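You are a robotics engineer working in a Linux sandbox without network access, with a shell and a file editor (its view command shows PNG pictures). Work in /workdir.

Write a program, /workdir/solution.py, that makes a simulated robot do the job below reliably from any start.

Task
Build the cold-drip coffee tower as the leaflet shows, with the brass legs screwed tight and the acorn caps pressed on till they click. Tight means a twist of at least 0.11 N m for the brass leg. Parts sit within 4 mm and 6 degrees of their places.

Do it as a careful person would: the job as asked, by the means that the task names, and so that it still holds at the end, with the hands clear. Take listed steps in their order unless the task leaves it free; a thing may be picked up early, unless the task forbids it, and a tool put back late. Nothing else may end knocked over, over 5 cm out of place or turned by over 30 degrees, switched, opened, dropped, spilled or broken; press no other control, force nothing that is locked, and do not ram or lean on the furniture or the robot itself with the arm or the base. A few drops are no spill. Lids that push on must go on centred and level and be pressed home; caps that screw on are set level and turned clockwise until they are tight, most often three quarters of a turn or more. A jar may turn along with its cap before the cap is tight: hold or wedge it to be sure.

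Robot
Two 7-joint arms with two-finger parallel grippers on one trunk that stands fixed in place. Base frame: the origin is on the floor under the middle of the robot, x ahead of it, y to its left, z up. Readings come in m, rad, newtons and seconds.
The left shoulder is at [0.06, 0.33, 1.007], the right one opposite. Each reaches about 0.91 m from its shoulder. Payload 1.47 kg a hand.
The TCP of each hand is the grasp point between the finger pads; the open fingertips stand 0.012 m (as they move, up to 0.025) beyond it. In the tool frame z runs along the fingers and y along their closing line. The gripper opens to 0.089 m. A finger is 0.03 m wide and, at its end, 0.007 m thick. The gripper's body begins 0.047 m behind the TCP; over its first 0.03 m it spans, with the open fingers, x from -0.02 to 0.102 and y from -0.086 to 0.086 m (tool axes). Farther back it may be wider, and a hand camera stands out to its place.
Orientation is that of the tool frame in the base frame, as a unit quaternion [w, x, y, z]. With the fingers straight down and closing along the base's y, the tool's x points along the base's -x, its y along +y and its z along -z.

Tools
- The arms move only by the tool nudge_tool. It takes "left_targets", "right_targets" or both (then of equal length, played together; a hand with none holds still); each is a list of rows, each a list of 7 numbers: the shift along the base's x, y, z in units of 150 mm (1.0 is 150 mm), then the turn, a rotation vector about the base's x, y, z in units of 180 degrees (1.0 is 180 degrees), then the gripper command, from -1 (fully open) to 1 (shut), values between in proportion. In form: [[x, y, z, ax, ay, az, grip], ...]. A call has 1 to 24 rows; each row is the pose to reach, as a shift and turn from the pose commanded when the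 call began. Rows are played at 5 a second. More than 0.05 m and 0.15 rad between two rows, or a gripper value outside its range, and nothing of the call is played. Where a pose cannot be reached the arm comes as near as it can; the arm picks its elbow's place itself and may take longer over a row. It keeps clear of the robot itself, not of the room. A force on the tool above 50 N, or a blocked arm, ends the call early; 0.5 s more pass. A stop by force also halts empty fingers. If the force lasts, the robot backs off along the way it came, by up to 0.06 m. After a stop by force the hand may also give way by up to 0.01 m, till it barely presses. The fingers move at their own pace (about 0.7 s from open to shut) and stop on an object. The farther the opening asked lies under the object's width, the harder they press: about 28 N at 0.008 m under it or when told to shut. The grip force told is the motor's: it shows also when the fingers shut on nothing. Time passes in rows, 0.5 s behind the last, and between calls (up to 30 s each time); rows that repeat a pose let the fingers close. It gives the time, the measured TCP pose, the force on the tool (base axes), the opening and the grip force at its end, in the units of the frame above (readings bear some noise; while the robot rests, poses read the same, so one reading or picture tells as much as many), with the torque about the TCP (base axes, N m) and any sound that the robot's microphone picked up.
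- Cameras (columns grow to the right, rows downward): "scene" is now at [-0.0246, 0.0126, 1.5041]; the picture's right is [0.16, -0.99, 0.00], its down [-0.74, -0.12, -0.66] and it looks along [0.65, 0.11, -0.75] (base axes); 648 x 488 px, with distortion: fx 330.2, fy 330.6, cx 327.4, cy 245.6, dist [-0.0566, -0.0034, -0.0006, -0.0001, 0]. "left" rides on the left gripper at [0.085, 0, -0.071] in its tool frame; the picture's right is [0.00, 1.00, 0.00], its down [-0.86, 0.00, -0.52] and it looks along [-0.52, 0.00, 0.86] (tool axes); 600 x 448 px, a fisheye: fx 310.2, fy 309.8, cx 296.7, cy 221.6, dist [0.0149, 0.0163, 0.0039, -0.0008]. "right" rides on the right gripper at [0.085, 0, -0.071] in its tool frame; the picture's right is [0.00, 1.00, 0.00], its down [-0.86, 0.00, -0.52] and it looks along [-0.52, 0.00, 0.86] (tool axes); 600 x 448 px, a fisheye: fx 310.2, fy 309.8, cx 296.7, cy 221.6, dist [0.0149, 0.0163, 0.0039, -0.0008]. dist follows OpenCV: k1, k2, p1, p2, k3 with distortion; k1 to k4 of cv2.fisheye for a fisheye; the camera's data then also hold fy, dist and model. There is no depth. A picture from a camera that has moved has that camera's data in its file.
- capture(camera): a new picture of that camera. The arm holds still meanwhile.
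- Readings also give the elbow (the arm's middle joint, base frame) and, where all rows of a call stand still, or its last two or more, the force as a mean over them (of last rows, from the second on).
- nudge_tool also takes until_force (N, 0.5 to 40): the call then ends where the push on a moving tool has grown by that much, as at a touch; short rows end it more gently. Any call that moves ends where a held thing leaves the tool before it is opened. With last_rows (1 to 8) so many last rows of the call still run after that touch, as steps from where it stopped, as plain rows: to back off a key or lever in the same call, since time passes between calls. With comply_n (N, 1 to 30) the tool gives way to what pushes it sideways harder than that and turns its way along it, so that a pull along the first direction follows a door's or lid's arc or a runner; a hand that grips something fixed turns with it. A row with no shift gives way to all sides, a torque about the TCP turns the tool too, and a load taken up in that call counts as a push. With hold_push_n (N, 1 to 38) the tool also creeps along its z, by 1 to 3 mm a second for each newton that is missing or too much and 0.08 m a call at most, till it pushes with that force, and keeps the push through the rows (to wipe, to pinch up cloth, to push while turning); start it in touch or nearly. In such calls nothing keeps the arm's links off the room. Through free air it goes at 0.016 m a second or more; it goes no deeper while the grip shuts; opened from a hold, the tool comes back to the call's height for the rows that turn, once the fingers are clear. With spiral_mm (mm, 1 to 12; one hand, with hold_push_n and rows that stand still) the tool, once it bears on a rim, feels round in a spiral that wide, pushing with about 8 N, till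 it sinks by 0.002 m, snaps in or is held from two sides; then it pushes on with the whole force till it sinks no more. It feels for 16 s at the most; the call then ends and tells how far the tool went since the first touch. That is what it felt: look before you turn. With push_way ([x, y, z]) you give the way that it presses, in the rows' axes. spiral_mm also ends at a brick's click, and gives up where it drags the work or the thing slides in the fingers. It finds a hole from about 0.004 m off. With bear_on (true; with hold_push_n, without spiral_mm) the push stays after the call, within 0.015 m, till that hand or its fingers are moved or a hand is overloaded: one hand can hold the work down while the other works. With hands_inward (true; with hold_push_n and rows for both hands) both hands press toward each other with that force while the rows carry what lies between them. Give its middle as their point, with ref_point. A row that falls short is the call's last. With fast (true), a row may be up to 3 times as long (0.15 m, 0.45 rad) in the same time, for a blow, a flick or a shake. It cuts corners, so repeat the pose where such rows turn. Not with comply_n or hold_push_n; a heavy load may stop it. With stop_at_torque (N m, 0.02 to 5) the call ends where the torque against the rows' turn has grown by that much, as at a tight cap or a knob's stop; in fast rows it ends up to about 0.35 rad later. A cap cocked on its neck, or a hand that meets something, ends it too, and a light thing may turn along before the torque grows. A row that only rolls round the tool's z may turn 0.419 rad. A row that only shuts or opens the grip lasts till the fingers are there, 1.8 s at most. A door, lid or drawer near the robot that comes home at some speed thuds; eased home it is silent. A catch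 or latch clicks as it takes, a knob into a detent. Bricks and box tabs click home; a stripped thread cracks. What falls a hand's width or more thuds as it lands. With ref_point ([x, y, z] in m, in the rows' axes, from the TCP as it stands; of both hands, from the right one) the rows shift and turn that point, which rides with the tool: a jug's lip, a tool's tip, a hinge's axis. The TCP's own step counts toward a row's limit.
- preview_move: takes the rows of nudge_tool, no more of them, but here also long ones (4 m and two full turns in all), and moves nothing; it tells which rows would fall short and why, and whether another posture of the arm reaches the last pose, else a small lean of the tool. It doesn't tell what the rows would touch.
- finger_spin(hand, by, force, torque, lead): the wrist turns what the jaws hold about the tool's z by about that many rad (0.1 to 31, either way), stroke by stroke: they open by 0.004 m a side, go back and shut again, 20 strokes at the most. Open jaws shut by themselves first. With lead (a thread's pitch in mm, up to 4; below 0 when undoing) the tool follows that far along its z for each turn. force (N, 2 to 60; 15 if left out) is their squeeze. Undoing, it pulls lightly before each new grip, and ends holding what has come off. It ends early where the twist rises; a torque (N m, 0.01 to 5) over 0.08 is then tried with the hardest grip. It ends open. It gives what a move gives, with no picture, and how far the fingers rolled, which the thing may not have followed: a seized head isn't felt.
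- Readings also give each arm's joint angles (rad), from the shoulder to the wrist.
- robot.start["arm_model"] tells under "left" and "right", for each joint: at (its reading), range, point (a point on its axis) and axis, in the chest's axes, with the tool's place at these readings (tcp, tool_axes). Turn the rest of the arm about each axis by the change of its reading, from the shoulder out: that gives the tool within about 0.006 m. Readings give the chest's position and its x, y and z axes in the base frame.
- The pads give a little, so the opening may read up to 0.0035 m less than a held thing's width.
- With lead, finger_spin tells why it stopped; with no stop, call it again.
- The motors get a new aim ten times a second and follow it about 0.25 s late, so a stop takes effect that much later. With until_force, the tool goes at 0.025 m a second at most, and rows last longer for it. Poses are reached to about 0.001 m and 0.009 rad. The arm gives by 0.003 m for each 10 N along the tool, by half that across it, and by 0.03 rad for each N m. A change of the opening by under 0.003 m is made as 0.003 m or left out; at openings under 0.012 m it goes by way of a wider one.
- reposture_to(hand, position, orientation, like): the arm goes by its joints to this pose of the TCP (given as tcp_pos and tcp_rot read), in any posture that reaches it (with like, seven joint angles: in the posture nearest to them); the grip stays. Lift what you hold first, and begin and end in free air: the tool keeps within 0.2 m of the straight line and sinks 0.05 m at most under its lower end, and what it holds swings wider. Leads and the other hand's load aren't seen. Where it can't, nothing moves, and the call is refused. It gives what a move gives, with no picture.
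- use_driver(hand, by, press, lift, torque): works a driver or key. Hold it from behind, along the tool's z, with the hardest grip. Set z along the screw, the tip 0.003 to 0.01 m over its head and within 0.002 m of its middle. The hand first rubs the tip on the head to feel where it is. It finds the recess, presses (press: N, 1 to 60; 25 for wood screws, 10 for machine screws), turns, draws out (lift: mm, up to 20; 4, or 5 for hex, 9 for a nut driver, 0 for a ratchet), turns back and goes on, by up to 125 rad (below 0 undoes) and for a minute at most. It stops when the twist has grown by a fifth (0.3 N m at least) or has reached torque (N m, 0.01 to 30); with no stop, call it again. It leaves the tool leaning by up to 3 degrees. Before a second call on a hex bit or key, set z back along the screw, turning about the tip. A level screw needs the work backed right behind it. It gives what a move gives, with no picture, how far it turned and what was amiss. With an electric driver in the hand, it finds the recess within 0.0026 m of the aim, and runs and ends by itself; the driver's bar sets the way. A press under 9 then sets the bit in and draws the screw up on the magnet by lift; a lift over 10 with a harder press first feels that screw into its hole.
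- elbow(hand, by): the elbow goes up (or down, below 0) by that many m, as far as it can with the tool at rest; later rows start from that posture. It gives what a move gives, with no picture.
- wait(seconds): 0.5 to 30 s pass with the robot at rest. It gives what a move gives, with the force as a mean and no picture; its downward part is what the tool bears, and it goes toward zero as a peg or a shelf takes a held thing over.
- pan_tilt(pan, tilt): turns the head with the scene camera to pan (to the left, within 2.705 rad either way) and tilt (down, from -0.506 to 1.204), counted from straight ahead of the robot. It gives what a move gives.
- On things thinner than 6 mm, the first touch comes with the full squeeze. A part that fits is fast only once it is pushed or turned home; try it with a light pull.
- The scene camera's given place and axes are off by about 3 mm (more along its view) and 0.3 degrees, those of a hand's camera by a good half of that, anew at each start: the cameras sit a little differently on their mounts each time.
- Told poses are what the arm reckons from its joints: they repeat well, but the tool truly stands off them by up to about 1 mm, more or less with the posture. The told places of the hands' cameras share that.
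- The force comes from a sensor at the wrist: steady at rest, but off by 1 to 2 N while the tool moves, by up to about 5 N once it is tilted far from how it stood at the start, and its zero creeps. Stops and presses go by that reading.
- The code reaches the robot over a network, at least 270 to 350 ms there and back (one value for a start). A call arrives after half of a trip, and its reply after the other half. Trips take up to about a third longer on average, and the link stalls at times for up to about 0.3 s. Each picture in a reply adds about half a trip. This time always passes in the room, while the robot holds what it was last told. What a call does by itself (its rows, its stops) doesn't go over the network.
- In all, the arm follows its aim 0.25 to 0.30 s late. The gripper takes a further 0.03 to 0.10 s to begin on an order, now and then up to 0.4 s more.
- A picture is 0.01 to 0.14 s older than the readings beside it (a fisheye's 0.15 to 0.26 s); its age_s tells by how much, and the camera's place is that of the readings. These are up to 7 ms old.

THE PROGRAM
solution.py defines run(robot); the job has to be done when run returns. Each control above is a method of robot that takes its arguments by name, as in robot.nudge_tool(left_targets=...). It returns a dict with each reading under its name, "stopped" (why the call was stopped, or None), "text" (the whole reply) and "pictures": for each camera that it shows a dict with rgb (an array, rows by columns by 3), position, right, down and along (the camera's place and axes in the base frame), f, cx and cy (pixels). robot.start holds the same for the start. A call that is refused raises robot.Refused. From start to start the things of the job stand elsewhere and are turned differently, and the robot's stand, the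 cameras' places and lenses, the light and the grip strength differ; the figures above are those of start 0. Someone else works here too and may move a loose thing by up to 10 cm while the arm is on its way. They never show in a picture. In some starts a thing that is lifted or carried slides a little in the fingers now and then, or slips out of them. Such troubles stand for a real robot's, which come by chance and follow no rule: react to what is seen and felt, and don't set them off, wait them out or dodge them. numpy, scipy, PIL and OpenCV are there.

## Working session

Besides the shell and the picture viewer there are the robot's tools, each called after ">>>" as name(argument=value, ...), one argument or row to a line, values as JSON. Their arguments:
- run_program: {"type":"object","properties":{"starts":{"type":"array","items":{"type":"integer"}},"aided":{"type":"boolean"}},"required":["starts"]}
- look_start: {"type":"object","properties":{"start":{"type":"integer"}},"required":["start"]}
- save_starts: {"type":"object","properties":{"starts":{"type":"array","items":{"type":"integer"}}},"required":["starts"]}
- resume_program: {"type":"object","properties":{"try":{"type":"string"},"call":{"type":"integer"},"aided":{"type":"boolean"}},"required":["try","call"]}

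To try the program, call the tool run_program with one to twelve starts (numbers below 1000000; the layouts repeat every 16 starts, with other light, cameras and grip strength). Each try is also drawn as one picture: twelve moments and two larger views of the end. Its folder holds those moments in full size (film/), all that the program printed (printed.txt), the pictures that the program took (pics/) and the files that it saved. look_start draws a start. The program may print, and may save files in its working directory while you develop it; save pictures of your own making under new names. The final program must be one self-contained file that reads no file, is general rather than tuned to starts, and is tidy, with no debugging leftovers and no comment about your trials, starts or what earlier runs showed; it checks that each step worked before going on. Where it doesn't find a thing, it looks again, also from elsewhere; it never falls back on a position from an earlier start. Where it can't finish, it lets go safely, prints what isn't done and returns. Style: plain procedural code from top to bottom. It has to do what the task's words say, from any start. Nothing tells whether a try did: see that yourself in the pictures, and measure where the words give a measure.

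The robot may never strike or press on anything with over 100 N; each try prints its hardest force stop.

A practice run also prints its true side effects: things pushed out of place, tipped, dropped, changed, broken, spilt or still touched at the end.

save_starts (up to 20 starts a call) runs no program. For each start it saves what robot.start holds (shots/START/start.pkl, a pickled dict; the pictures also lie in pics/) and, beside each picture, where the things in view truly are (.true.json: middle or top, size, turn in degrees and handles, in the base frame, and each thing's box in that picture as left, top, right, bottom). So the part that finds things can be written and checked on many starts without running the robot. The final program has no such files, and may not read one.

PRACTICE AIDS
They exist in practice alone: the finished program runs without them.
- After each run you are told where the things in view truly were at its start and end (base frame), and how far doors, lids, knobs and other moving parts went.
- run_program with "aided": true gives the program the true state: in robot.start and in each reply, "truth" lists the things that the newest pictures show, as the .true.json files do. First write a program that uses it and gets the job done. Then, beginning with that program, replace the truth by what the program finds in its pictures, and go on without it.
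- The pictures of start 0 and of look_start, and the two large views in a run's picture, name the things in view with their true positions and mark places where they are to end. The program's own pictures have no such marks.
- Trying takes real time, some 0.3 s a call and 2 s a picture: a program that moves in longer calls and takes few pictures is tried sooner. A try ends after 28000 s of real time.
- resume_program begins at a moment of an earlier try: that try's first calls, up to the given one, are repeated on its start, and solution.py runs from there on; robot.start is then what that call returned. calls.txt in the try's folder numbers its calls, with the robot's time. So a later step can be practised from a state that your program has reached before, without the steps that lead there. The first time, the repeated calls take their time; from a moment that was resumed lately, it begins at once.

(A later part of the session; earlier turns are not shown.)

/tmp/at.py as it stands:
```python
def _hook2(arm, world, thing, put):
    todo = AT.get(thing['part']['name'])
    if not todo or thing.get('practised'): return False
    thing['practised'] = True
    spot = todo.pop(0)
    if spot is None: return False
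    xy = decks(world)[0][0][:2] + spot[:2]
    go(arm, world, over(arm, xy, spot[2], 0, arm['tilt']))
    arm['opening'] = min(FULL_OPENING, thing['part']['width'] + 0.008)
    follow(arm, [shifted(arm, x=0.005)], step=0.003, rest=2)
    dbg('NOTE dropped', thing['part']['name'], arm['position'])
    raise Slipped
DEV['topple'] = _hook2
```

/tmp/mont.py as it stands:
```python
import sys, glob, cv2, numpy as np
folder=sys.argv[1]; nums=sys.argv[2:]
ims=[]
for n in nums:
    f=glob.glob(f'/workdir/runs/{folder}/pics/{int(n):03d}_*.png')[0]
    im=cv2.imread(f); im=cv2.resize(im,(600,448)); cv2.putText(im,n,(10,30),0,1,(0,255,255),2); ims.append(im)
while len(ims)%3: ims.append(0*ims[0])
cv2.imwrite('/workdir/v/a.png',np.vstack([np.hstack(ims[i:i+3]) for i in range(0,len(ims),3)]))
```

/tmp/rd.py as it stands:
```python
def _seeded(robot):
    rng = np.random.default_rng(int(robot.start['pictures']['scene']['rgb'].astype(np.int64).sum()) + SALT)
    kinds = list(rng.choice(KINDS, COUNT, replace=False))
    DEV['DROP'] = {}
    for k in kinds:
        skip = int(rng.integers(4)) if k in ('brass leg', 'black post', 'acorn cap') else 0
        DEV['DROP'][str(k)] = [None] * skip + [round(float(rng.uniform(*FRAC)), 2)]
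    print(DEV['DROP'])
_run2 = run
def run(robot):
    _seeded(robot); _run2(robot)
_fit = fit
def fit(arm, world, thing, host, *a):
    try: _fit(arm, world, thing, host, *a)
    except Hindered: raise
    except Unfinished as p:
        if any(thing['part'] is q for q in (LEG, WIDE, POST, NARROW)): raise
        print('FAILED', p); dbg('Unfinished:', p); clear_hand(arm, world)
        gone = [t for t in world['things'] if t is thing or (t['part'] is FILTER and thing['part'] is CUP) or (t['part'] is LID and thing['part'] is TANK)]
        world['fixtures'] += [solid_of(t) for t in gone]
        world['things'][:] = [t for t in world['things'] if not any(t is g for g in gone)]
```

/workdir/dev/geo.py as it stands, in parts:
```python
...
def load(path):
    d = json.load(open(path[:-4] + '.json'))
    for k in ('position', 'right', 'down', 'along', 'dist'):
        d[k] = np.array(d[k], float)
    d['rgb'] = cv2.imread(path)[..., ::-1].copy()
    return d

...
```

View /workdir/v/a.png

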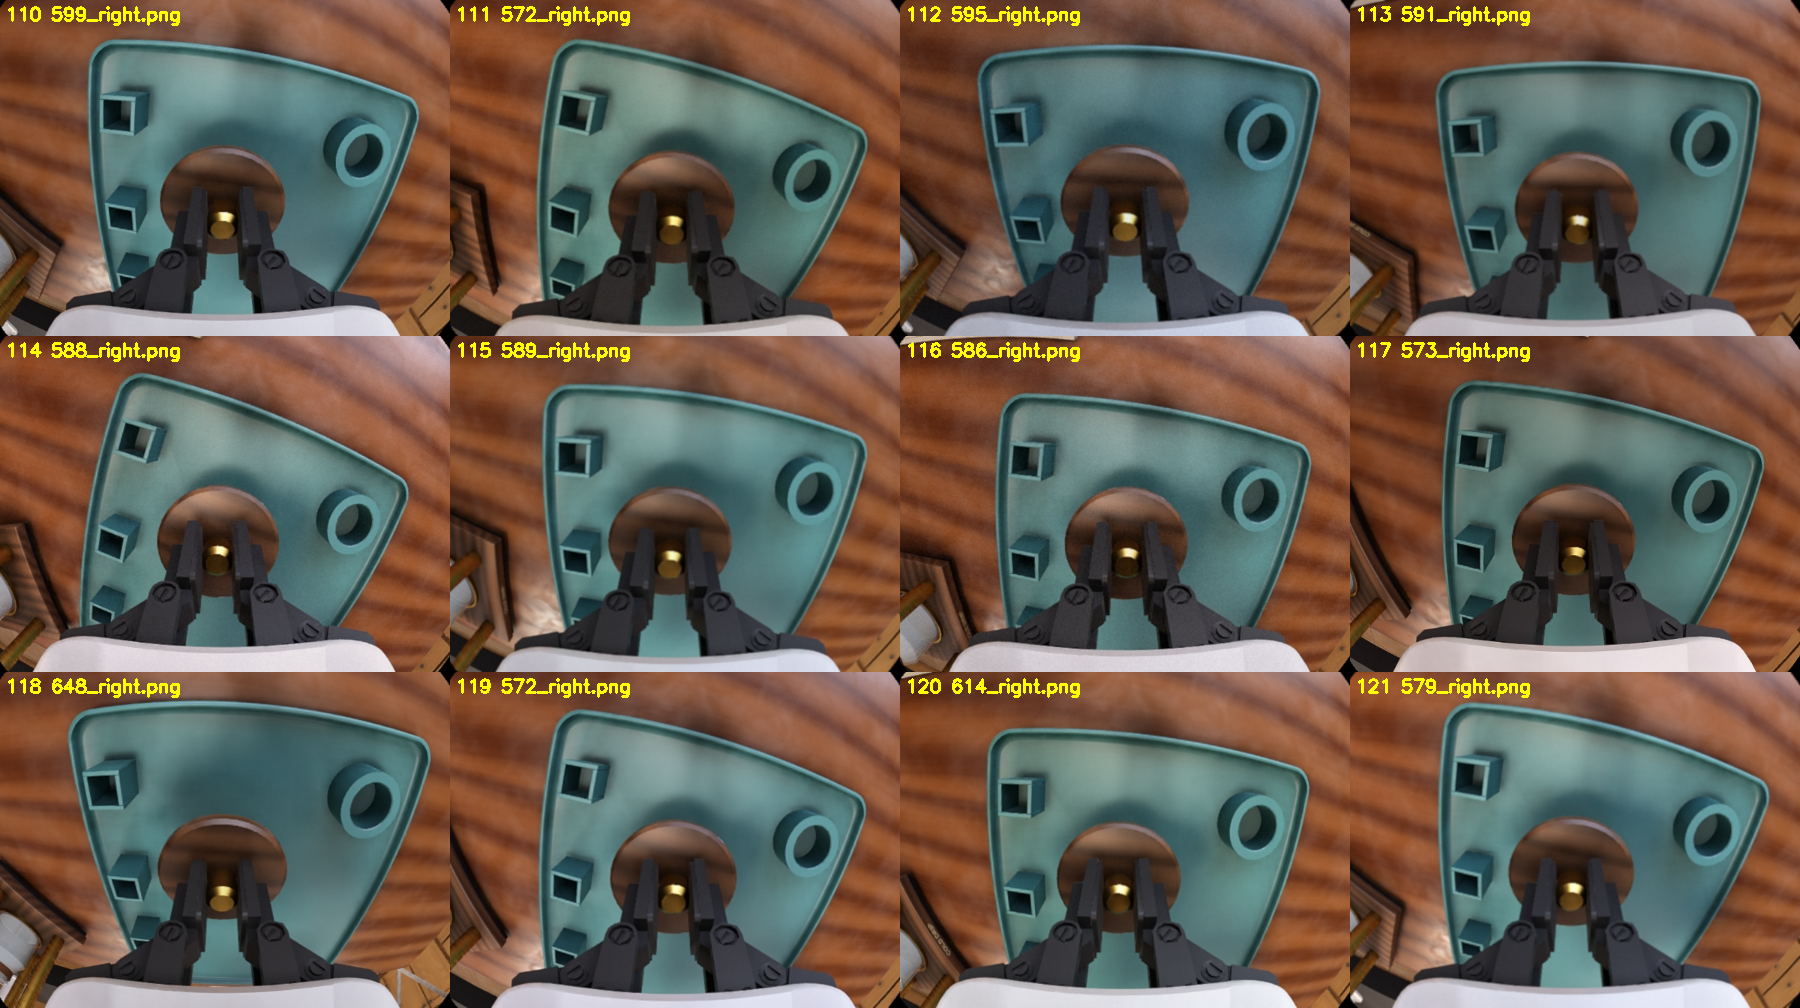

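View /workdir/v/b.png

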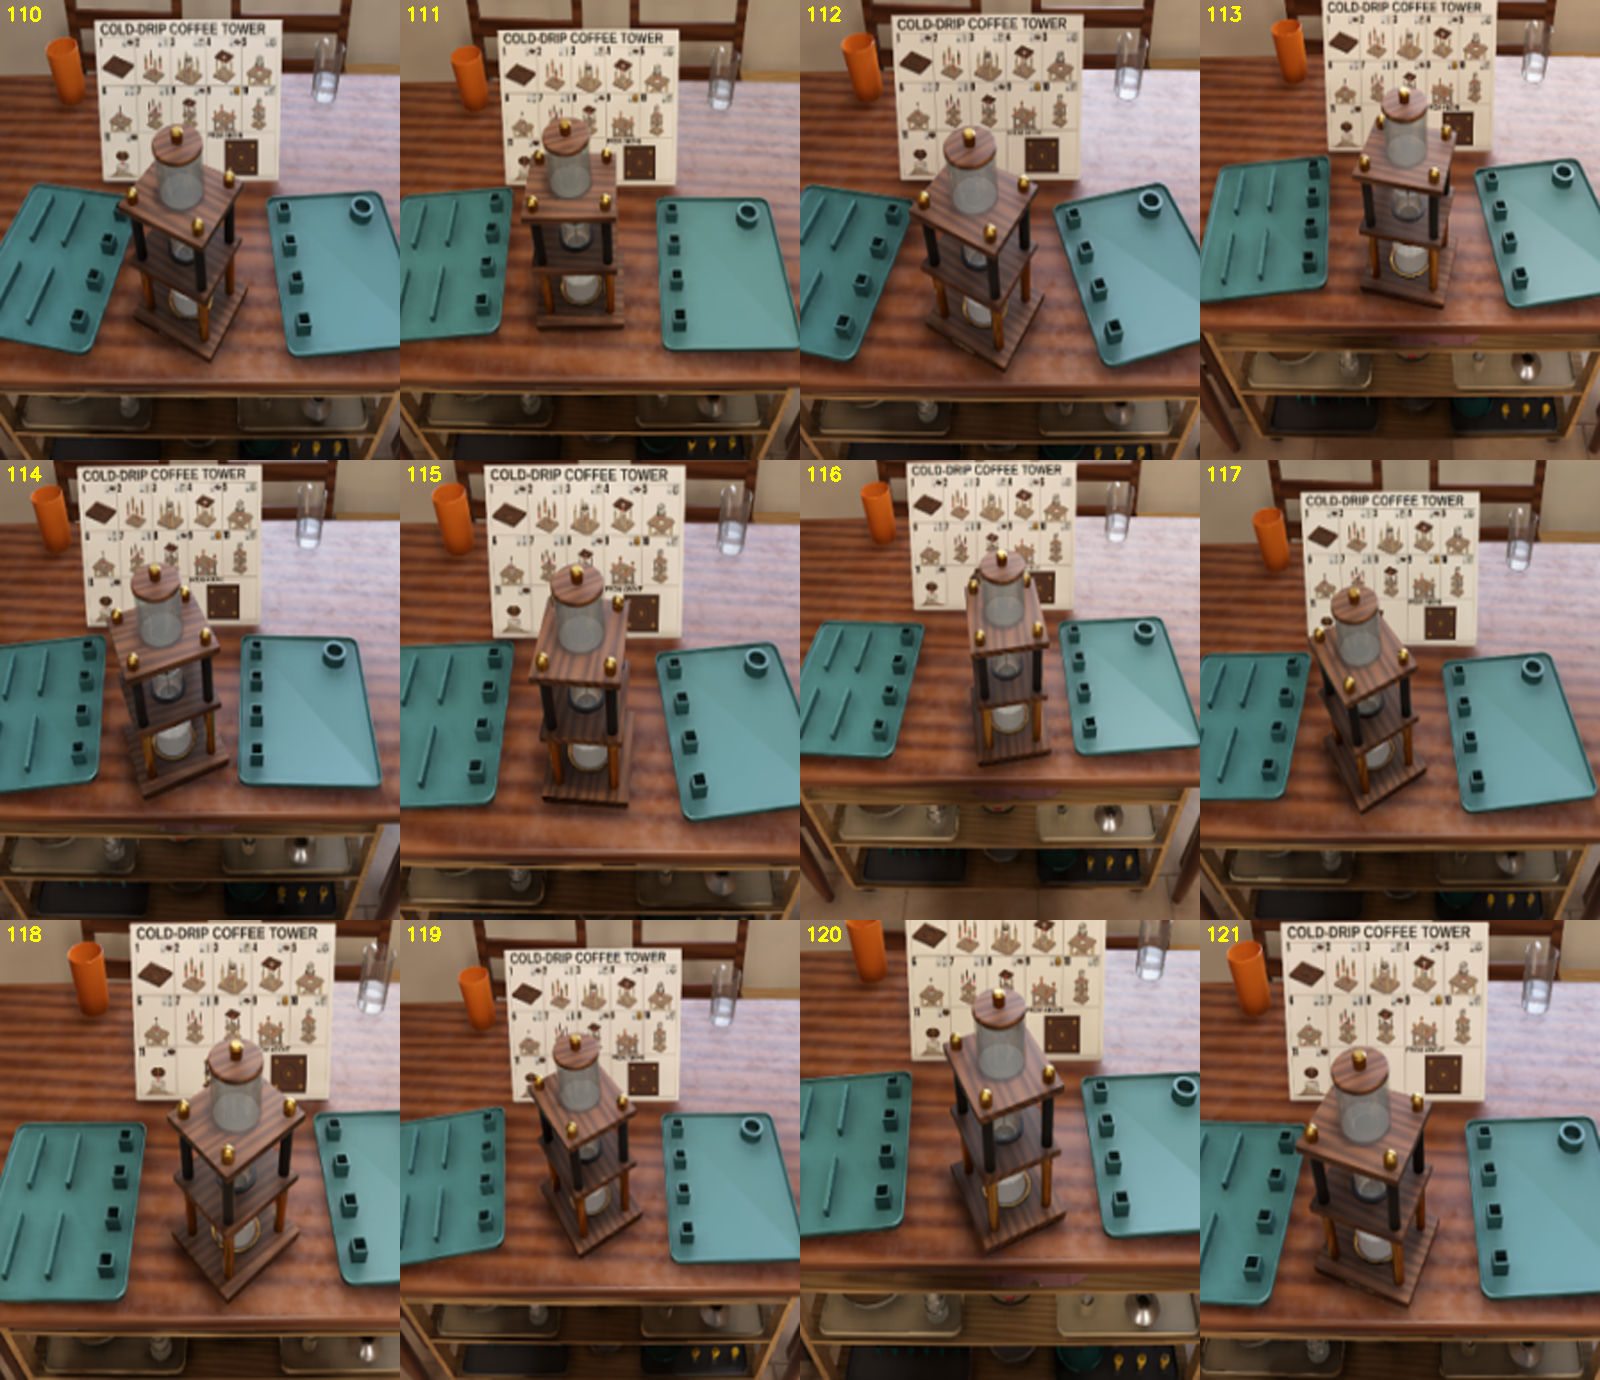

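```bash
cd /workdir && python3 - <<'E'
import glob, json, re
for r in sorted(glob.glob('runs/045_start1*')):
    ps=sorted(glob.glob(r+'/pics/*.png'))[3:]
    runs=[]; 
    for p in ps:
        n,c=p.split('/')[-1][:-4].split('_')
        if runs and runs[-1][0]==c[0]: runs[-1][2]+=1
        else: runs.append([c[0],n,1])
    print(r[-3:], ' '.join(f'{c}{k}@{n}' for c,n,k in runs))
E
python3 /tmp/mont.py 045_start118 423 428 432 434 436 438 440 444 451 453 457 459 463 479 481
```

```text
110 s1@008 l12@010 r7@058 l24@078 r6@218 l6@243 r40@269 l6@410 r40@435
111 s1@008 l12@010 r7@057 l24@077 r6@197 l6@222 r40@247 l6@388 r40@413
112 s1@008 l12@010 r7@057 l26@077 r6@219 l6@245 r40@270 l6@412 r40@435
113 s1@008 l12@010 r7@055 l28@076 r6@215 l6@239 r40@262 l6@406 r40@429
114 s1@008 l12@010 r7@057 l26@077 r6@209 l6@233 r40@258 l6@399 r40@424
115 s1@008 l12@010 r7@057 l24@077 r6@197 l6@221 r40@244 l6@385 r46@408
116 s1@008 l12@010 r7@056 l26@076 r6@212 l6@236 r40@259 l6@401 r40@425
117 s1@008 l12@010 r7@057 l24@077 r6@198 l6@223 r40@246 l6@387 r40@410
118 s1@008 l12@010 r7@056 l24@077 r6@198 l6@224 r40@250 l6@392 r59@414
119 s1@008 l12@010 r7@055 l24@075 r6@197 l6@221 r40@244 l6@386 r40@410
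120 s1@008 l12@010 r7@055 l34@076 r6@243 l6@267 r40@290 l6@430 r40@454
121 s1@008 l12@010 r7@057 l24@077 r6@199 l6@223 r40@248 l6@389 r40@414
```

View /workdir/v/a.png

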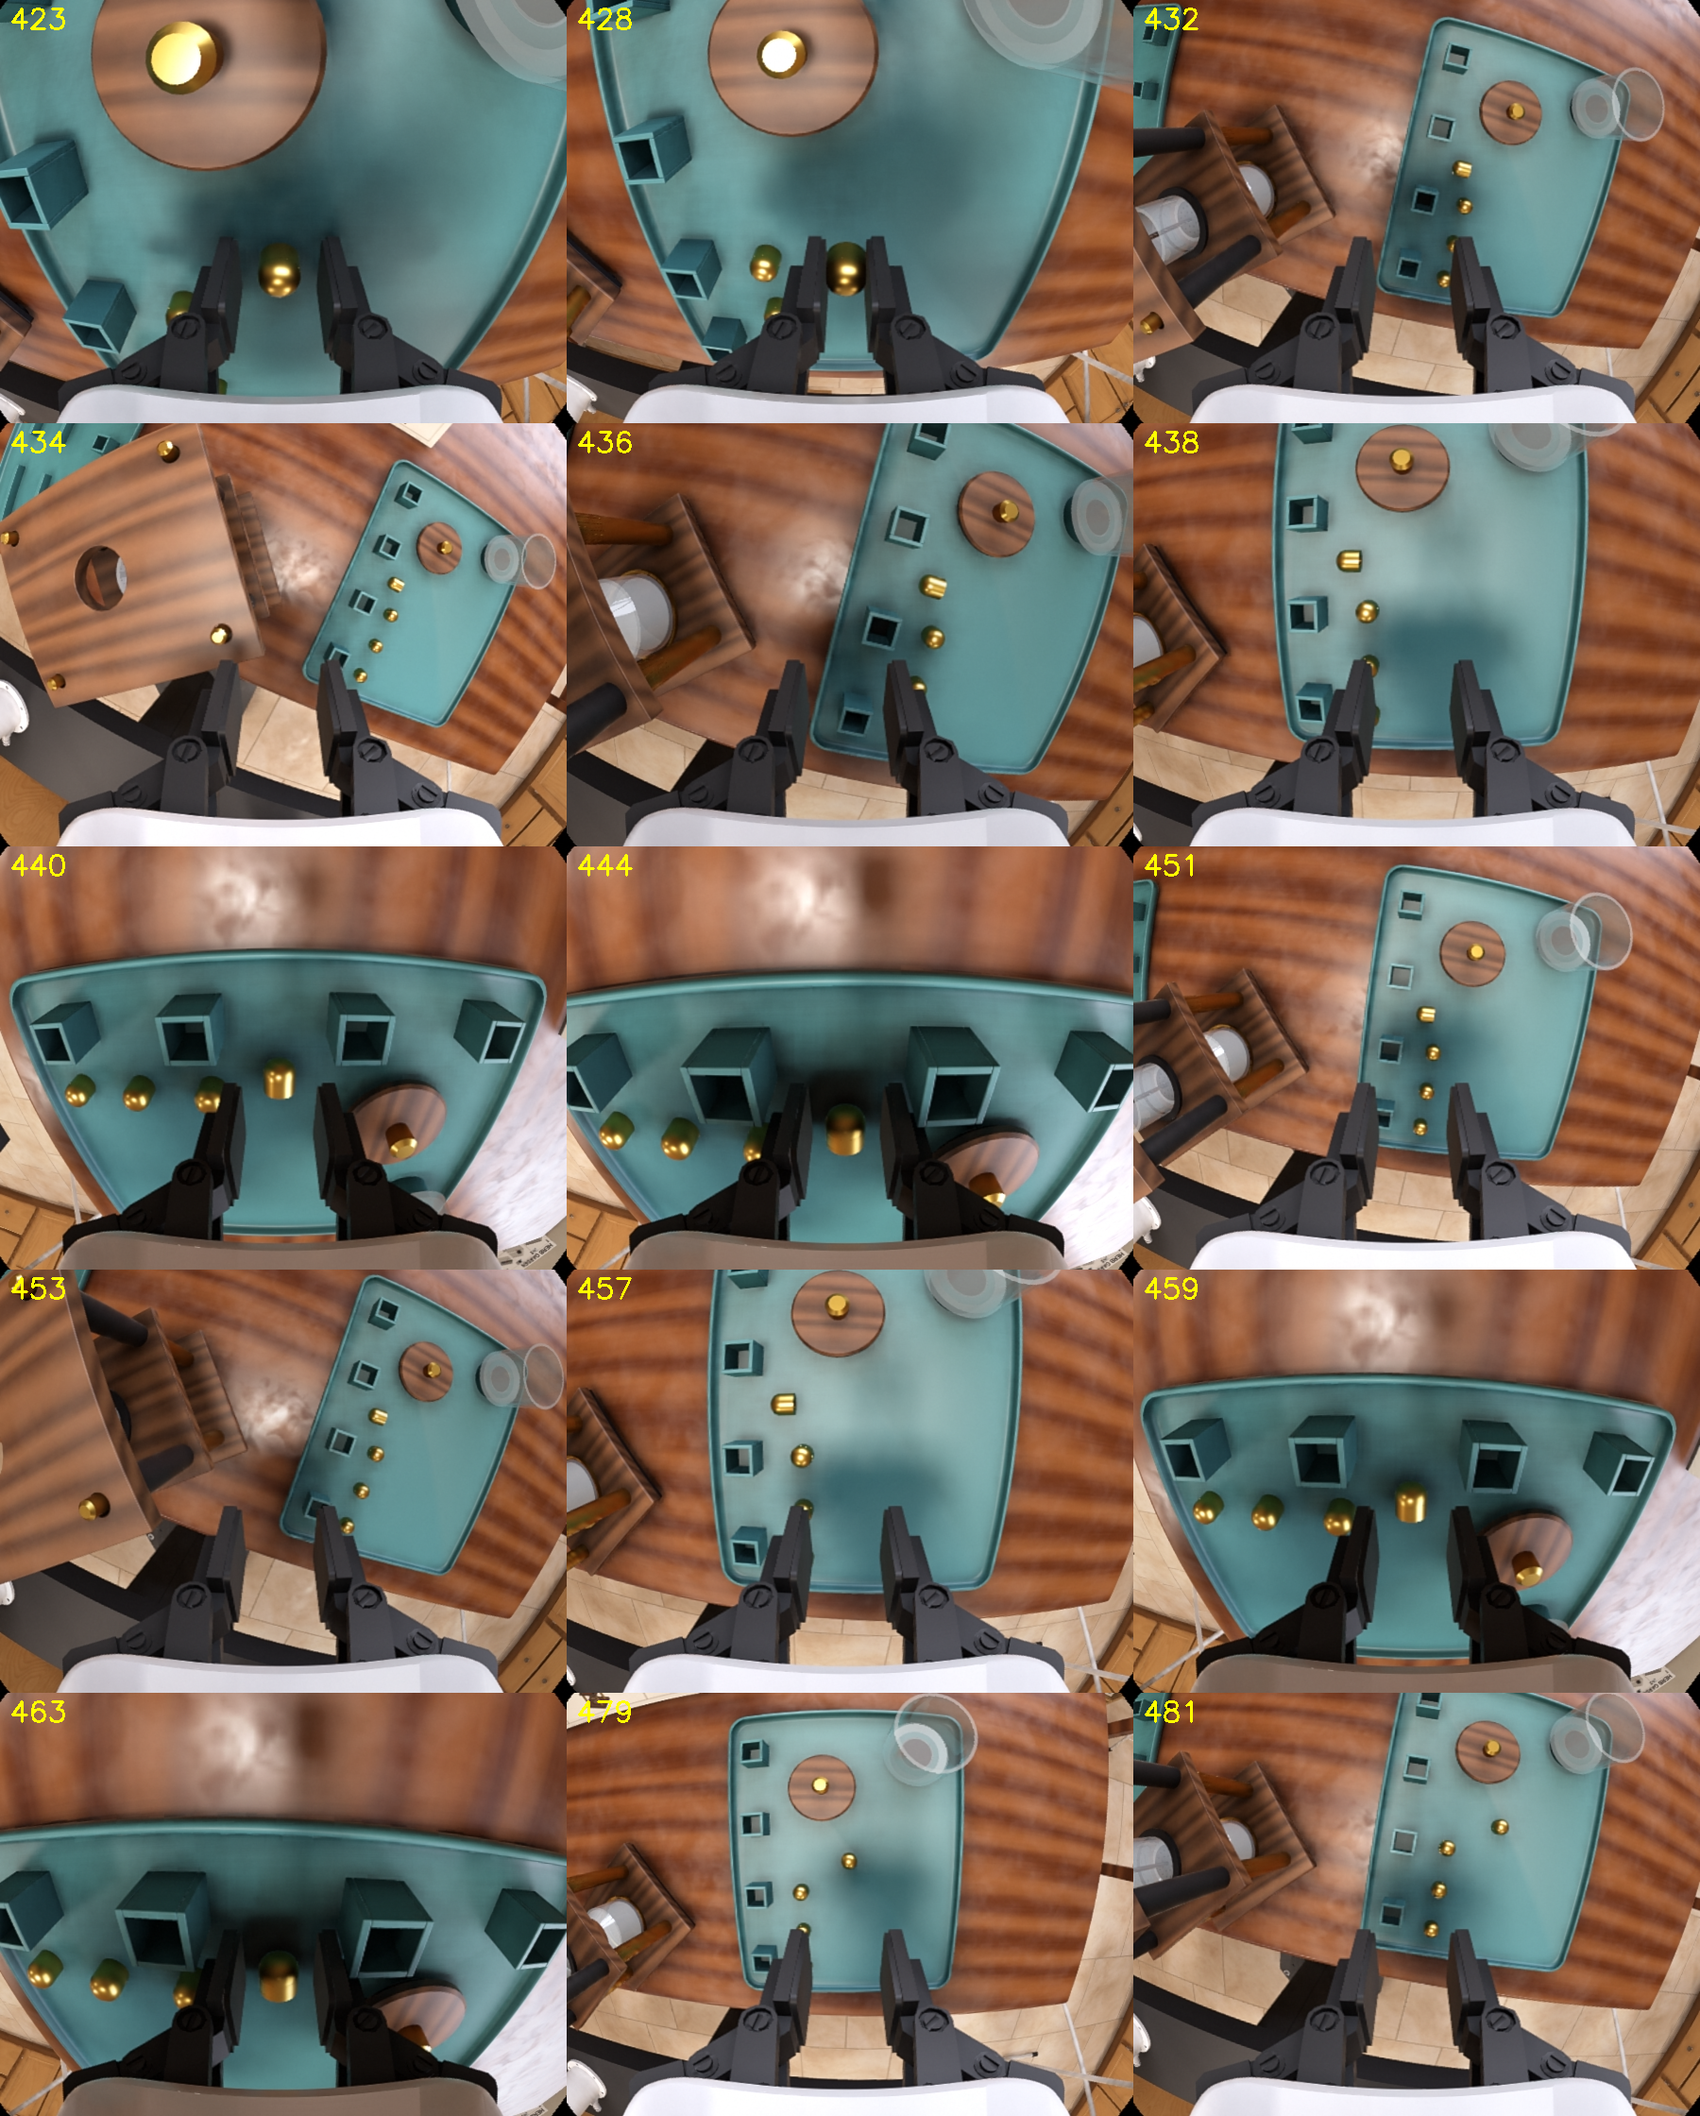

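```bash
cd /workdir && ls runs/045_start115/pics/*.png | xargs -n1 basename | tail -46 | tr '\n' ' '; echo; ls runs/045_start120/pics/*.png | xargs -n1 basename | sed -n 24,57p | tr '\n' ' '; echo;  ls runs/045_start113/pics/*.png | xargs -n1 basename | sed -n 24,52p | tr '\n' ' '
python3 - <<'E'
import glob, cv2, numpy as np
def sheet(r, sl, out, cols=8):
    ps=sorted(glob.glob(f'runs/{r}/pics/*.png'))[sl]
    t=[]
    for p in ps:
        im=cv2.resize(cv2.imread(p),(250,187)); cv2.putText(im,p.split('/')[-1][:3],(3,18),0,0.6,(0,255,255),2); t.append(im)
    while len(t)%cols: t.append(0*t[0])
    cv2.imwrite(out,np.vstack([np.hstack(t[i:i+cols]) for i in range(0,len(t),cols)]))
sheet('045_start115', slice(-46,None),'v/a.png')
sheet('045_start120', slice(23,57),'v/b.png')
E
```

```text
408_right.png 410_right.png 412_right.png 416_right.png 420_right.png 422_right.png 430_right.png 432_right.png 434_right.png 436_right.png 440_right.png 444_right.png 446_right.png 453_right.png 455_right.png 457_right.png 460_right.png 464_right.png 468_right.png 470_right.png 477_right.png 479_right.png 481_right.png 483_right.png 487_right.png 491_right.png 493_right.png 501_right.png 538_right.png 540_right.png 544_right.png 548_right.png 552_right.png 554_right.png 557_right.png 559_right.png 563_right.png 567_right.png 569_right.png 576_right.png 578_right.png 581_right.png 585_right.png 589_right.png 591_right.png 599_right.png 
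076_left.png 079_left.png 083_left.png 092_left.png 094_left.png 096_left.png 099_left.png 103_left.png 109_left.png 124_left.png 126_left.png 128_left.png 133_left.png 137_left.png 139_left.png 154_left.png 156_left.png 158_left.png 163_left.png 170_left.png 172_left.png 175_left.png 177_left.png 181_left.png 186_left.png 201_left.png 203_left.png 205_left.png 209_left.png 213_left.png 217_left.png 224_left.png 228_left.png 240_left.png 
076_left.png 079_left.png 083_left.png 088_left.png 090_left.png 105_left.png 107_left.png 110_left.png 114_left.png 119_left.png 121_left.png 135_left.png 137_left.png 139_left.png 144_left.png 148_left.png 150_left.png 157_left.png 162_left.png 174_left.png 176_left.png 178_left.png 182_left.png 187_left.png 189_left.png 196_left.png 200_left.png 212_left.png 215_right.png 
```

View /workdir/v/a.png

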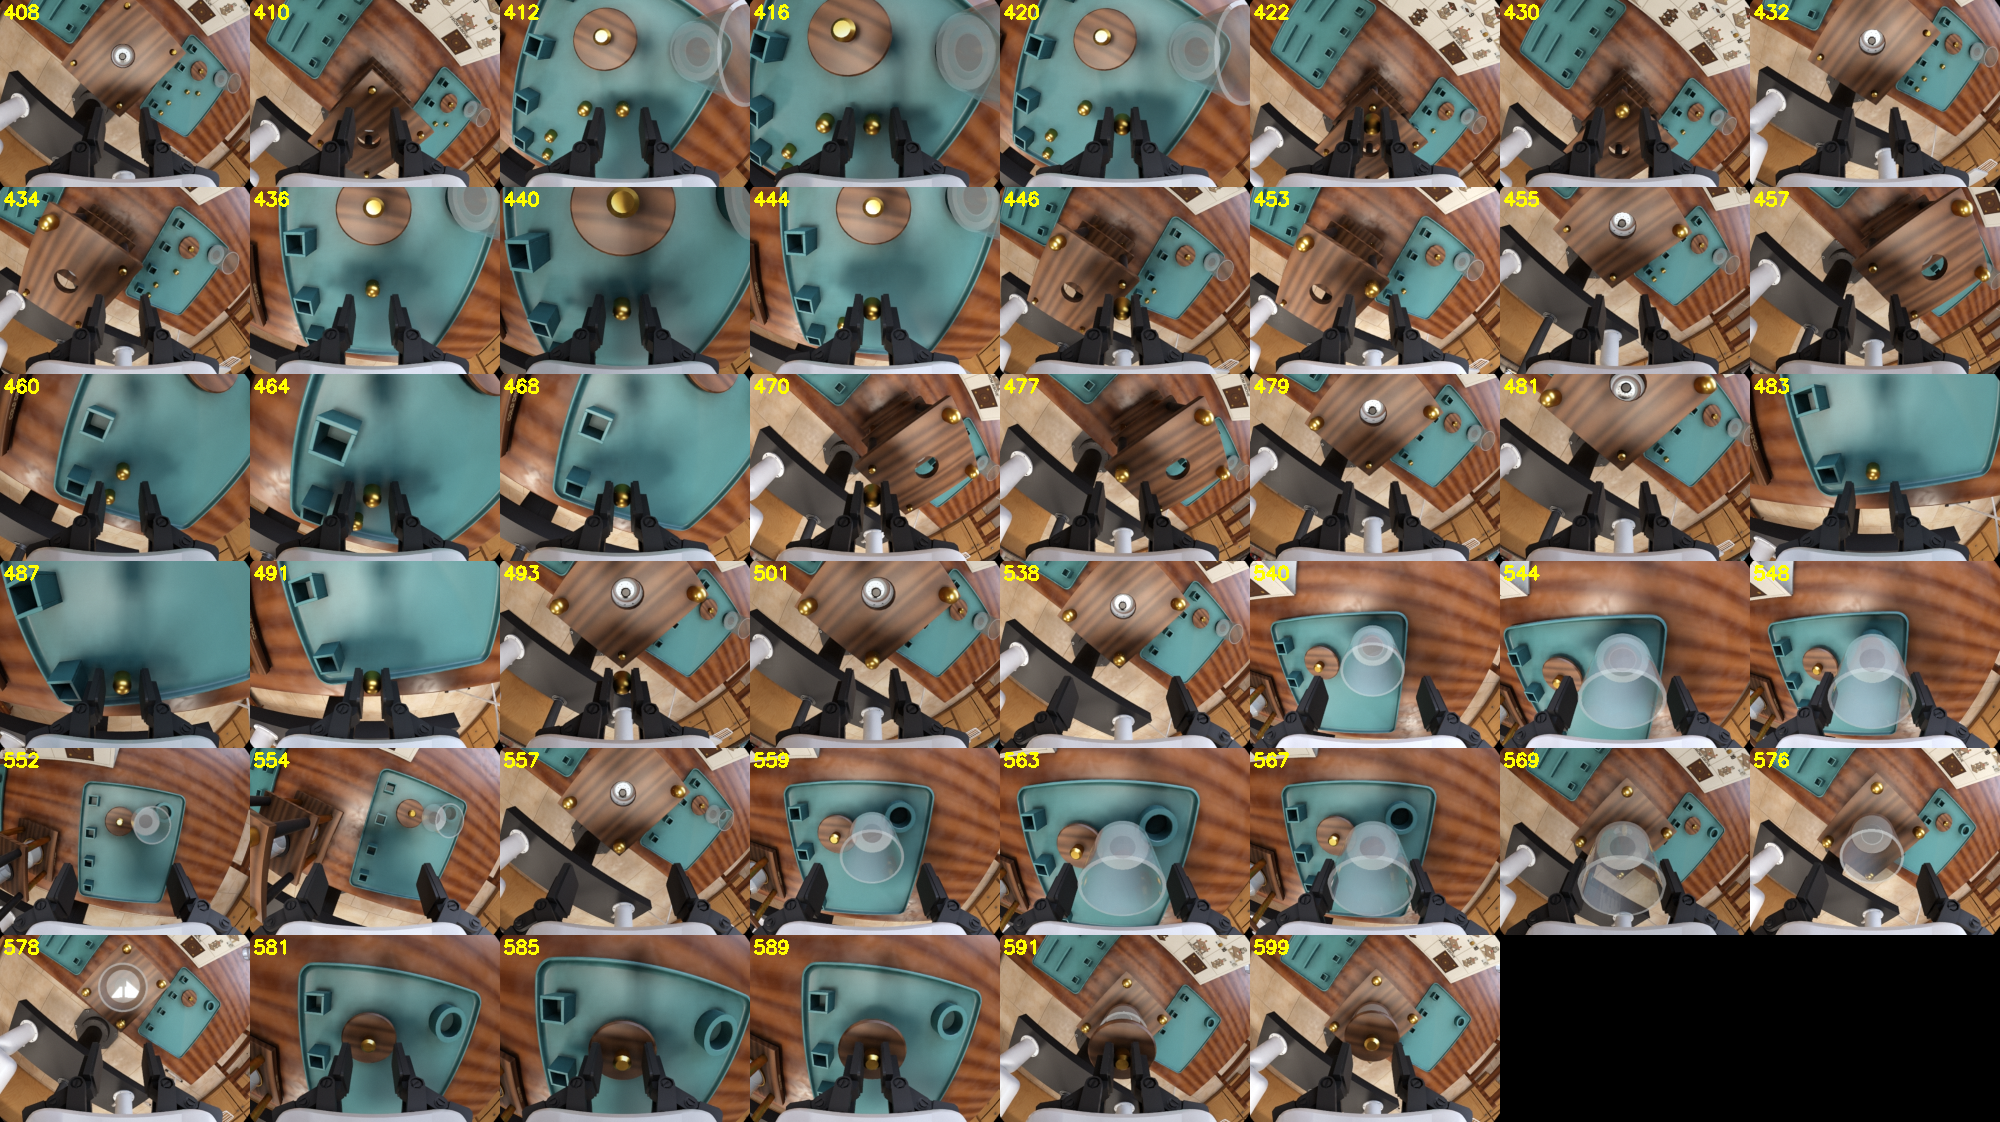

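View /workdir/v/b.png

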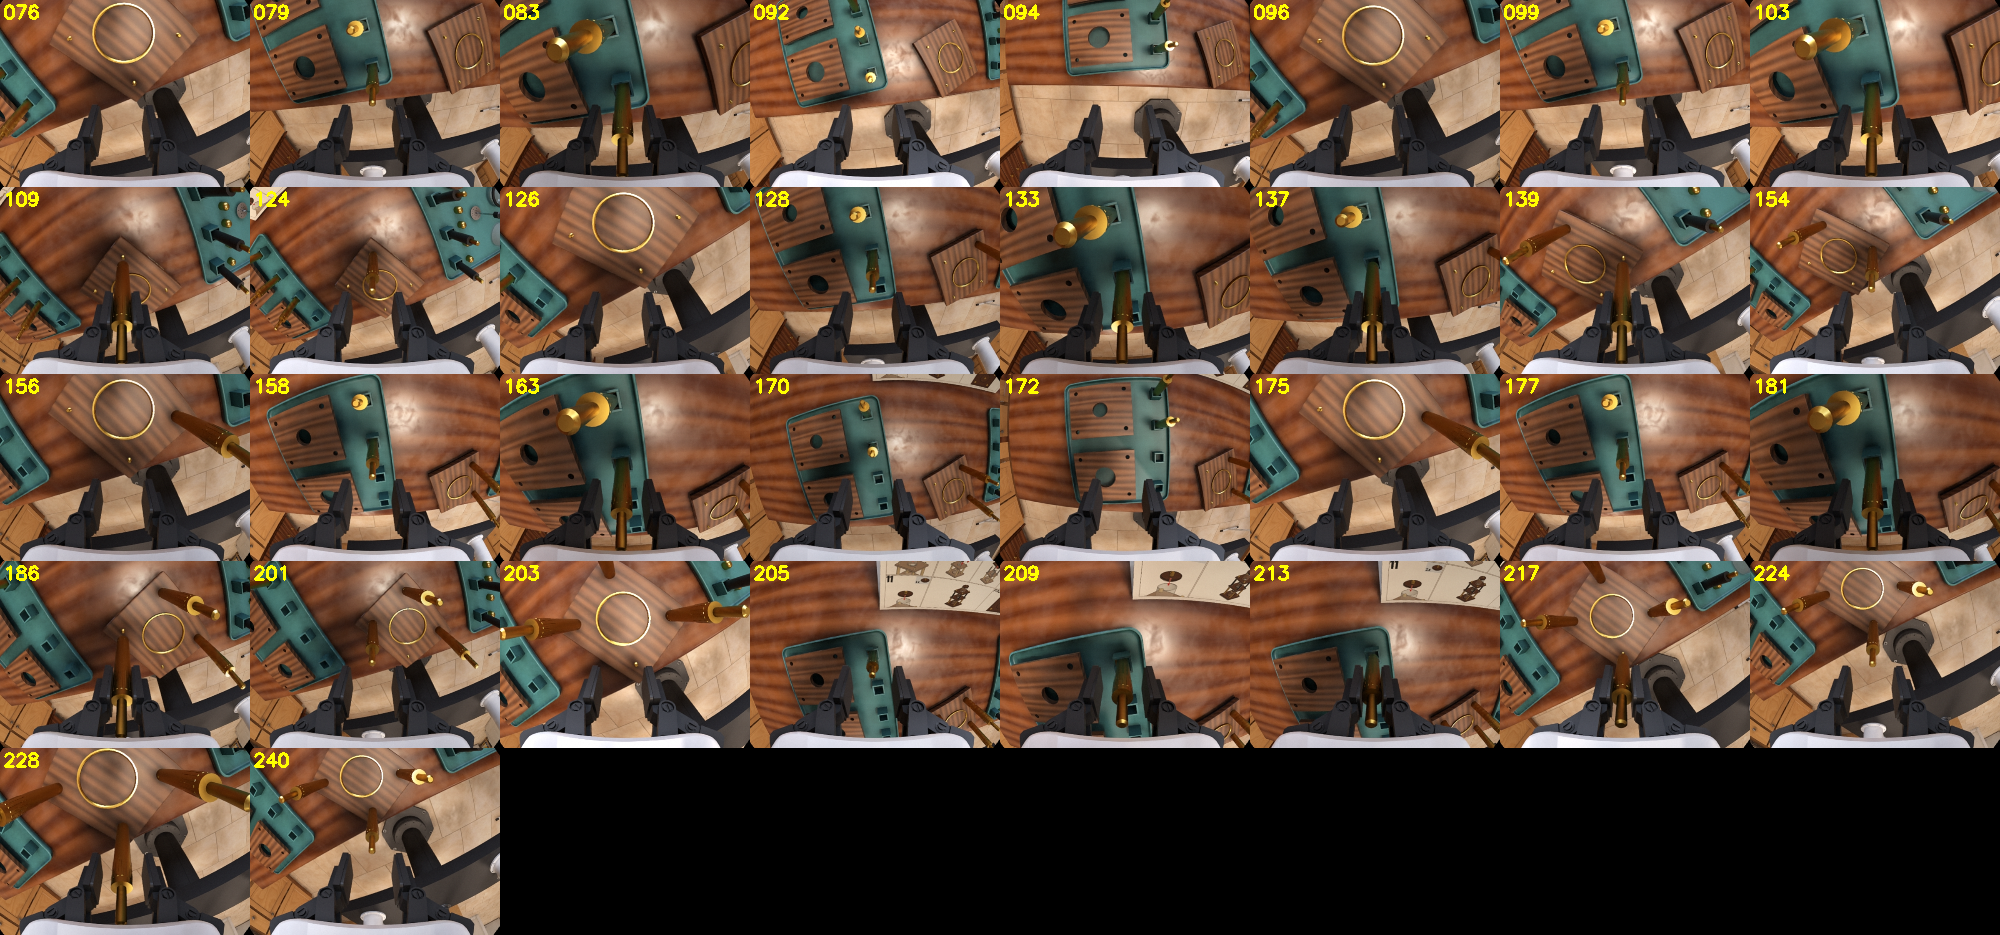

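```bash
cd /workdir && cat dev/build.py | head -80; ls runs/043_start109; python3 - <<'E'
import pickle
s=pickle.load(open('/workdir/runs/043_start109/saves.pkl','rb'))
print(list(s.keys()))
E
sed -n 450,460p runs/043_start109/calls.txt; grep -n "cap3\|SAVE" runs/043_start109/log.txt | head -40
```

```text
import sys, glob, pickle
s = '\n\n'.join(open(f).read().rstrip('\n') + '\n' for f in sorted(glob.glob('/workdir/src/*.py'))) + open('/workdir/dev/proxy.py').read()
args = sys.argv[1:]
if args and args[0][0].isdigit():
    st = pickle.load(open(f'/workdir/runs/{args[0]}/saves.pkl', 'rb'))[args[1]]
    s += f"RESUME = '{pickle.dumps(st).hex()}'\n"; print('resume at call', st['n']); args = args[2:]
s += '\n'.join(args) + '\n'
open('/workdir/solution.py', 'w').write(s); compile(s, 'solution.py', 'exec')
calls.txt
film
film.png
log.txt
meta.pkl
pics
printed.txt
saves.pkl
solution.py
['find_workplace', 'draw_base_near', 'find_left_parts', 'find_right_parts', 'screw_legs', 'leg4', 'leg3', 'leg2', 'leg1', 'set_carafe', 'lay_wide_shelf', 'set_cup', 'set_filter', 'set_posts', 'ost4', 'ost3', 'ost2', 'ost1', 'lay_narrow_shelf', 'press_caps', 'cap4', 'cap3', 'cap2', 'cap1', 'press', 'set_tank', 'set_lid']
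450 1273.9 s capture
451 1276.0 s nudge_tool
452 1277.2 s nudge_tool
453 1278.7 s nudge_tool
454 1281.3 s nudge_tool
455 1282.6 s nudge_tool
456 1284.4 s nudge_tool
457 1284.7 s capture
458 1288.0 s nudge_tool
459 1288.3 s capture
460 1291.1 s nudge_tool
666:     > ===== cap3 call 457
```

```bash
cd /workdir && cat dev/proxy.py; python3 - <<'E'
import pickle, numpy as np
s=pickle.load(open('/workdir/runs/043_start109/saves.pkl','rb'))['cap3']
print(s.keys())
w=s.get('world')
if w:
    for t in w['things']: print(t['part']['name'] if isinstance(t['part'],dict) else t['part'], np.round(t['place'],3), t['built'])
    print(np.round(w['trays'],3))
E
```

```text
# ---- development only
import pickle as _pk, traceback as _tb, time as _tm
class Proxy:
    def __init__(s, robot):
        s.r = robot; s.start = robot.start; s.n = 0; s.meta = []; s.last = dict(robot.start); s.truth = robot.start.get('truth', [])
        s.log = open('log.txt', 'w'); s.Refused = robot.Refused
    def __getattr__(s, name):
        def f(**kw):
            r = getattr(s.r, name)(**kw); s.n += 1
            s.last.update({k: v for k, v in r.items() if k != 'pictures'})
            if name == 'capture':
                s.truth = r.get('truth', [])
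                s.meta.append(dict(n=s.n, cam=kw['camera'], tag=DEV.get('tag'), truth=s.truth, read={k: v for k, v in s.last.items() if k.startswith(kw['camera'])}))
                s.say(f"{s.n:4d} capture {kw['camera']} #{len(s.meta) - 1}")
            elif name != 'preview_move':
                h = kw.get('hand') or ('left' if 'left_targets' in kw else 'right')
                extra = [l for l in r['text'].split('\n') if not l.startswith(('time', 'left_', 'right_', 'chest', 'head', 'left joints', 'right joints', 'stops so far', 'stopped'))]
                st = (r['stopped'] or '').split('; the commanded')[0].replace('the force on the tool changed by as much as was asked', 'TOUCH').replace('stopped in ', '')
                opts = {k: v for k, v in kw.items() if not k.endswith('targets') and k not in ('hand', 'push_way')}
                s.say(f"{s.n:4d} {r['time']:6.1f} {h[0]} {' '.join('%.1f' % (1000 * x) for x in r[h + '_tcp_pos'])} F{r[h + '_contact_force']} Tz{r[h + '_wrist_torque'][2]} gap{r[h + '_finger_gap'] * 1000:.1f} J6,7 {np.round(r[h + '_joint angles'][5:], 1).tolist()} {opts or ''} {st[:130]} {extra or ''}")
            return r
        return f
    def say(s, t):
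        s.log.write(t + '\n'); s.log.flush()
DEV = {}
def dbg(*a):
    np.set_printoptions(precision=4, suppress=True); a = [np.round(x, 1) if isinstance(x, np.ndarray) and a[0] in ("hold", "tower", "seated", "sighted", "pin", "pins", "over seat", "after spiral", "NOTE pushed", "cap touch") else x for x in a]
    DEV['p'].say('     > ' + ' '.join(('%.4g' % x) if isinstance(x, float) else str(x) for x in a))
_run = run
def run(robot):
    p = DEV['p'] = Proxy(robot)
    try: _run(p)
    except Exception:
        t = _tb.format_exc(); p.say(t); print(t.splitlines()[-1])
    _pk.dump(p.meta, open('meta.pkl', 'wb'))
_TN = {'carafe': 'cold brew carafe', 'lid': 'drip tank lid', 'base': 'coffee tower base'}
def TRUTH(part, place, heading=0.0):
    T = [t for t in DEV['p'].truth if t['name'] == _TN.get(part['name'], part['name'])]
    if not T: return ''
    t = min(T, key=lambda t: apart(t['centre'], place) + abs(t['foot_top_z'][0] - place[2]))
    if apart(t['centre'], place) > 0.15: return ''
    d = turned(np.array(t['centre'][:2]) - place[:2], -heading) * 1000
    return 'TRUE-est %.1f %.1f z%.1f tilt %s' % (*d, (t['foot_top_z'][0] - place[2]) * 1000, t['tilt']) + (' yaw %.1f' % np.degrees(wrap(np.radians(t['yaw']) - place[3], np.pi)) if 'half' in part else '')
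_PARTS = {p['name']: p for p in (BASE, LEG, CARAFE, WIDE, CUP, FILTER, POST, NARROW, CAP, TANK, LID)}
def _save(name, world):
    dbg('=====', name, 'call', DEV['p'].n)
    w = {**world, 'things': [{**t, 'part': t['part']['name']} for t in world['things']]}
    DEV.setdefault('saves', {})[name] = dict(n=DEV['p'].n, step=DEV['step'], world=_pk.dumps(w), arms=[{k: a[k] for k in ('mount', 'opening')} for a in DEV['arms']])
    _pk.dump(DEV['saves'], open('saves.pkl', 'wb'))
def _load(left, right, world):
    DEV['arms'] = left, right
    if 'RESUME' not in globals(): return 0
    s = _pk.loads(bytes.fromhex(RESUME)); world.update(_pk.loads(s['world'])); DEV['p'].n = s['n']
    for t in world['things']: t['part'] = _PARTS[t['part']]; t.setdefault('tried', []); t.setdefault('stock', t['place']); t.setdefault('tray', int(t['stock'][1] < 0.1))
    for a, d in zip((left, right), s['arms']): a.update(d)
    return s['step']
DEV.update(save=_save, load=_load)
def _refuse(part):
    n = DEV.get('REFUSE', {}).get(part['name'], 0)
    if n: DEV['REFUSE'][part['name']] = n - 1
    return n > 0
DEV['refuse'] = _refuse
def _drop(arm, world, thing, put, frac):
    """Practice only: lets go of the held part at a fraction of its way."""
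    part, real = thing['part'], globals()['travel']
    def fake(arm, poses, rest=0, **o):
        globals()['travel'] = real
        k = int(len(poses) * frac)
        follow(arm, poses[:k + 1])
        arm['opening'] = min(FULL_OPENING, part['width'] + 0.008)
        here = pose_of(arm); nxt = poses[min(k + 1, len(poses) - 1)]
        follow(arm, [here + 0.3 * (nxt - here)], step=0.003, turn=0.02, rest=2)
        dbg('NOTE dropped', part['name'], frac, arm['position'])
        raise Slipped
    globals()['travel'] = fake
    go(arm, world, put + [0, 0, part['depth'] + 0.012, 0, 0])
def _hook(arm, world, thing, put):
    todo = DEV.get('DROP', {}).get(thing['part']['name'])
    if todo:
        frac = todo.pop(0)
        if frac is not None: _drop(arm, world, thing, put, frac)
    return False
DEV['topple'] = _hook
def TRUTH6(part, place):
    T = [t for t in DEV['p'].truth if t['name'] == _TN.get(part['name'], part['name'])]
    if not T: return ''
    mid = middle_of(part, place); t = min(T, key=lambda t: np.linalg.norm(t['centre'] - mid))
    return 'TRUE-est %.1f %.1f %.1f tilt %s est %.0f' % (*((t['centre'] - mid) * 1000), t['tilt'], np.degrees(np.linalg.norm(place[4:])))
dict_keys(['n', 'step', 'world', 'arms'])Traceback (most recent call last):
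  File "<stdin>", line 6, in <module>
TypeError: byte indices must be integers or slices, not str
```

```bash
cd /workdir && python3 - <<'E'
import pickle, numpy as np
s=pickle.load(open('/workdir/runs/043_start109/saves.pkl','rb'))['cap3']
w=pickle.loads(s['world'])
for t in w['things']: print(t['part'], np.round(t['place'],3), t['built'])
print(np.round(w['trays'],3))
E
python3 dev/build.py 043_start109 cap3 "AT={'acorn cap':[(0.16,-0.02,0.9),(0.14,-0.06,0.85),(0.15,0.03,0.82)],'lid':[(0.16,0.03,0.86)]}" "$(cat /tmp/at.py)" "$(sed -n '/^_fit = fit/,$p' /tmp/rd.py)"
```

```text
base [0.562 0.18  0.755 0.587] True
acorn cap [ 0.51  -0.037  0.761  0.   ] False
acorn cap [ 0.558 -0.037  0.761  0.   ] False
acorn cap [ 0.652 -0.086  0.761  0.   ] False
drip tank [ 0.761 -0.164  0.761  0.   ] False
lid [ 0.723 -0.063  0.761  0.   ] False
brass leg [0.637 0.172 0.779 0.587] True
brass leg [0.584 0.252 0.779 0.587] True
brass leg [0.541 0.108 0.779 0.587] True
brass leg [0.487 0.188 0.779 0.587] True
carafe [0.563 0.18  0.779 0.587] True
wide-hole shelf [0.562 0.18  0.889 0.586] True
grounds cup [0.562 0.18  0.879 0.586] True
stem filter [0.561 0.18  0.883 0.586] True
black post [0.585 0.252 0.901 0.586] True
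black post [0.637 0.172 0.901 0.586] True
black post [0.487 0.188 0.901 0.586] True
black post [0.54  0.108 0.901 0.586] True
narrow-hole shelf [0.562 0.18  0.996 0.582] True
acorn cap [0.585 0.253 1.01  0.582] True
[[[ 0.506  0.628]
  [ 0.506  0.36 ]
  [ 0.846  0.36 ]
  [ 0.846  0.628]]

 [[ 0.474 -0.224]
  [ 0.814 -0.224]
  [ 0.814  0.044]
  [ 0.474  0.044]]]
resume at call 457
```

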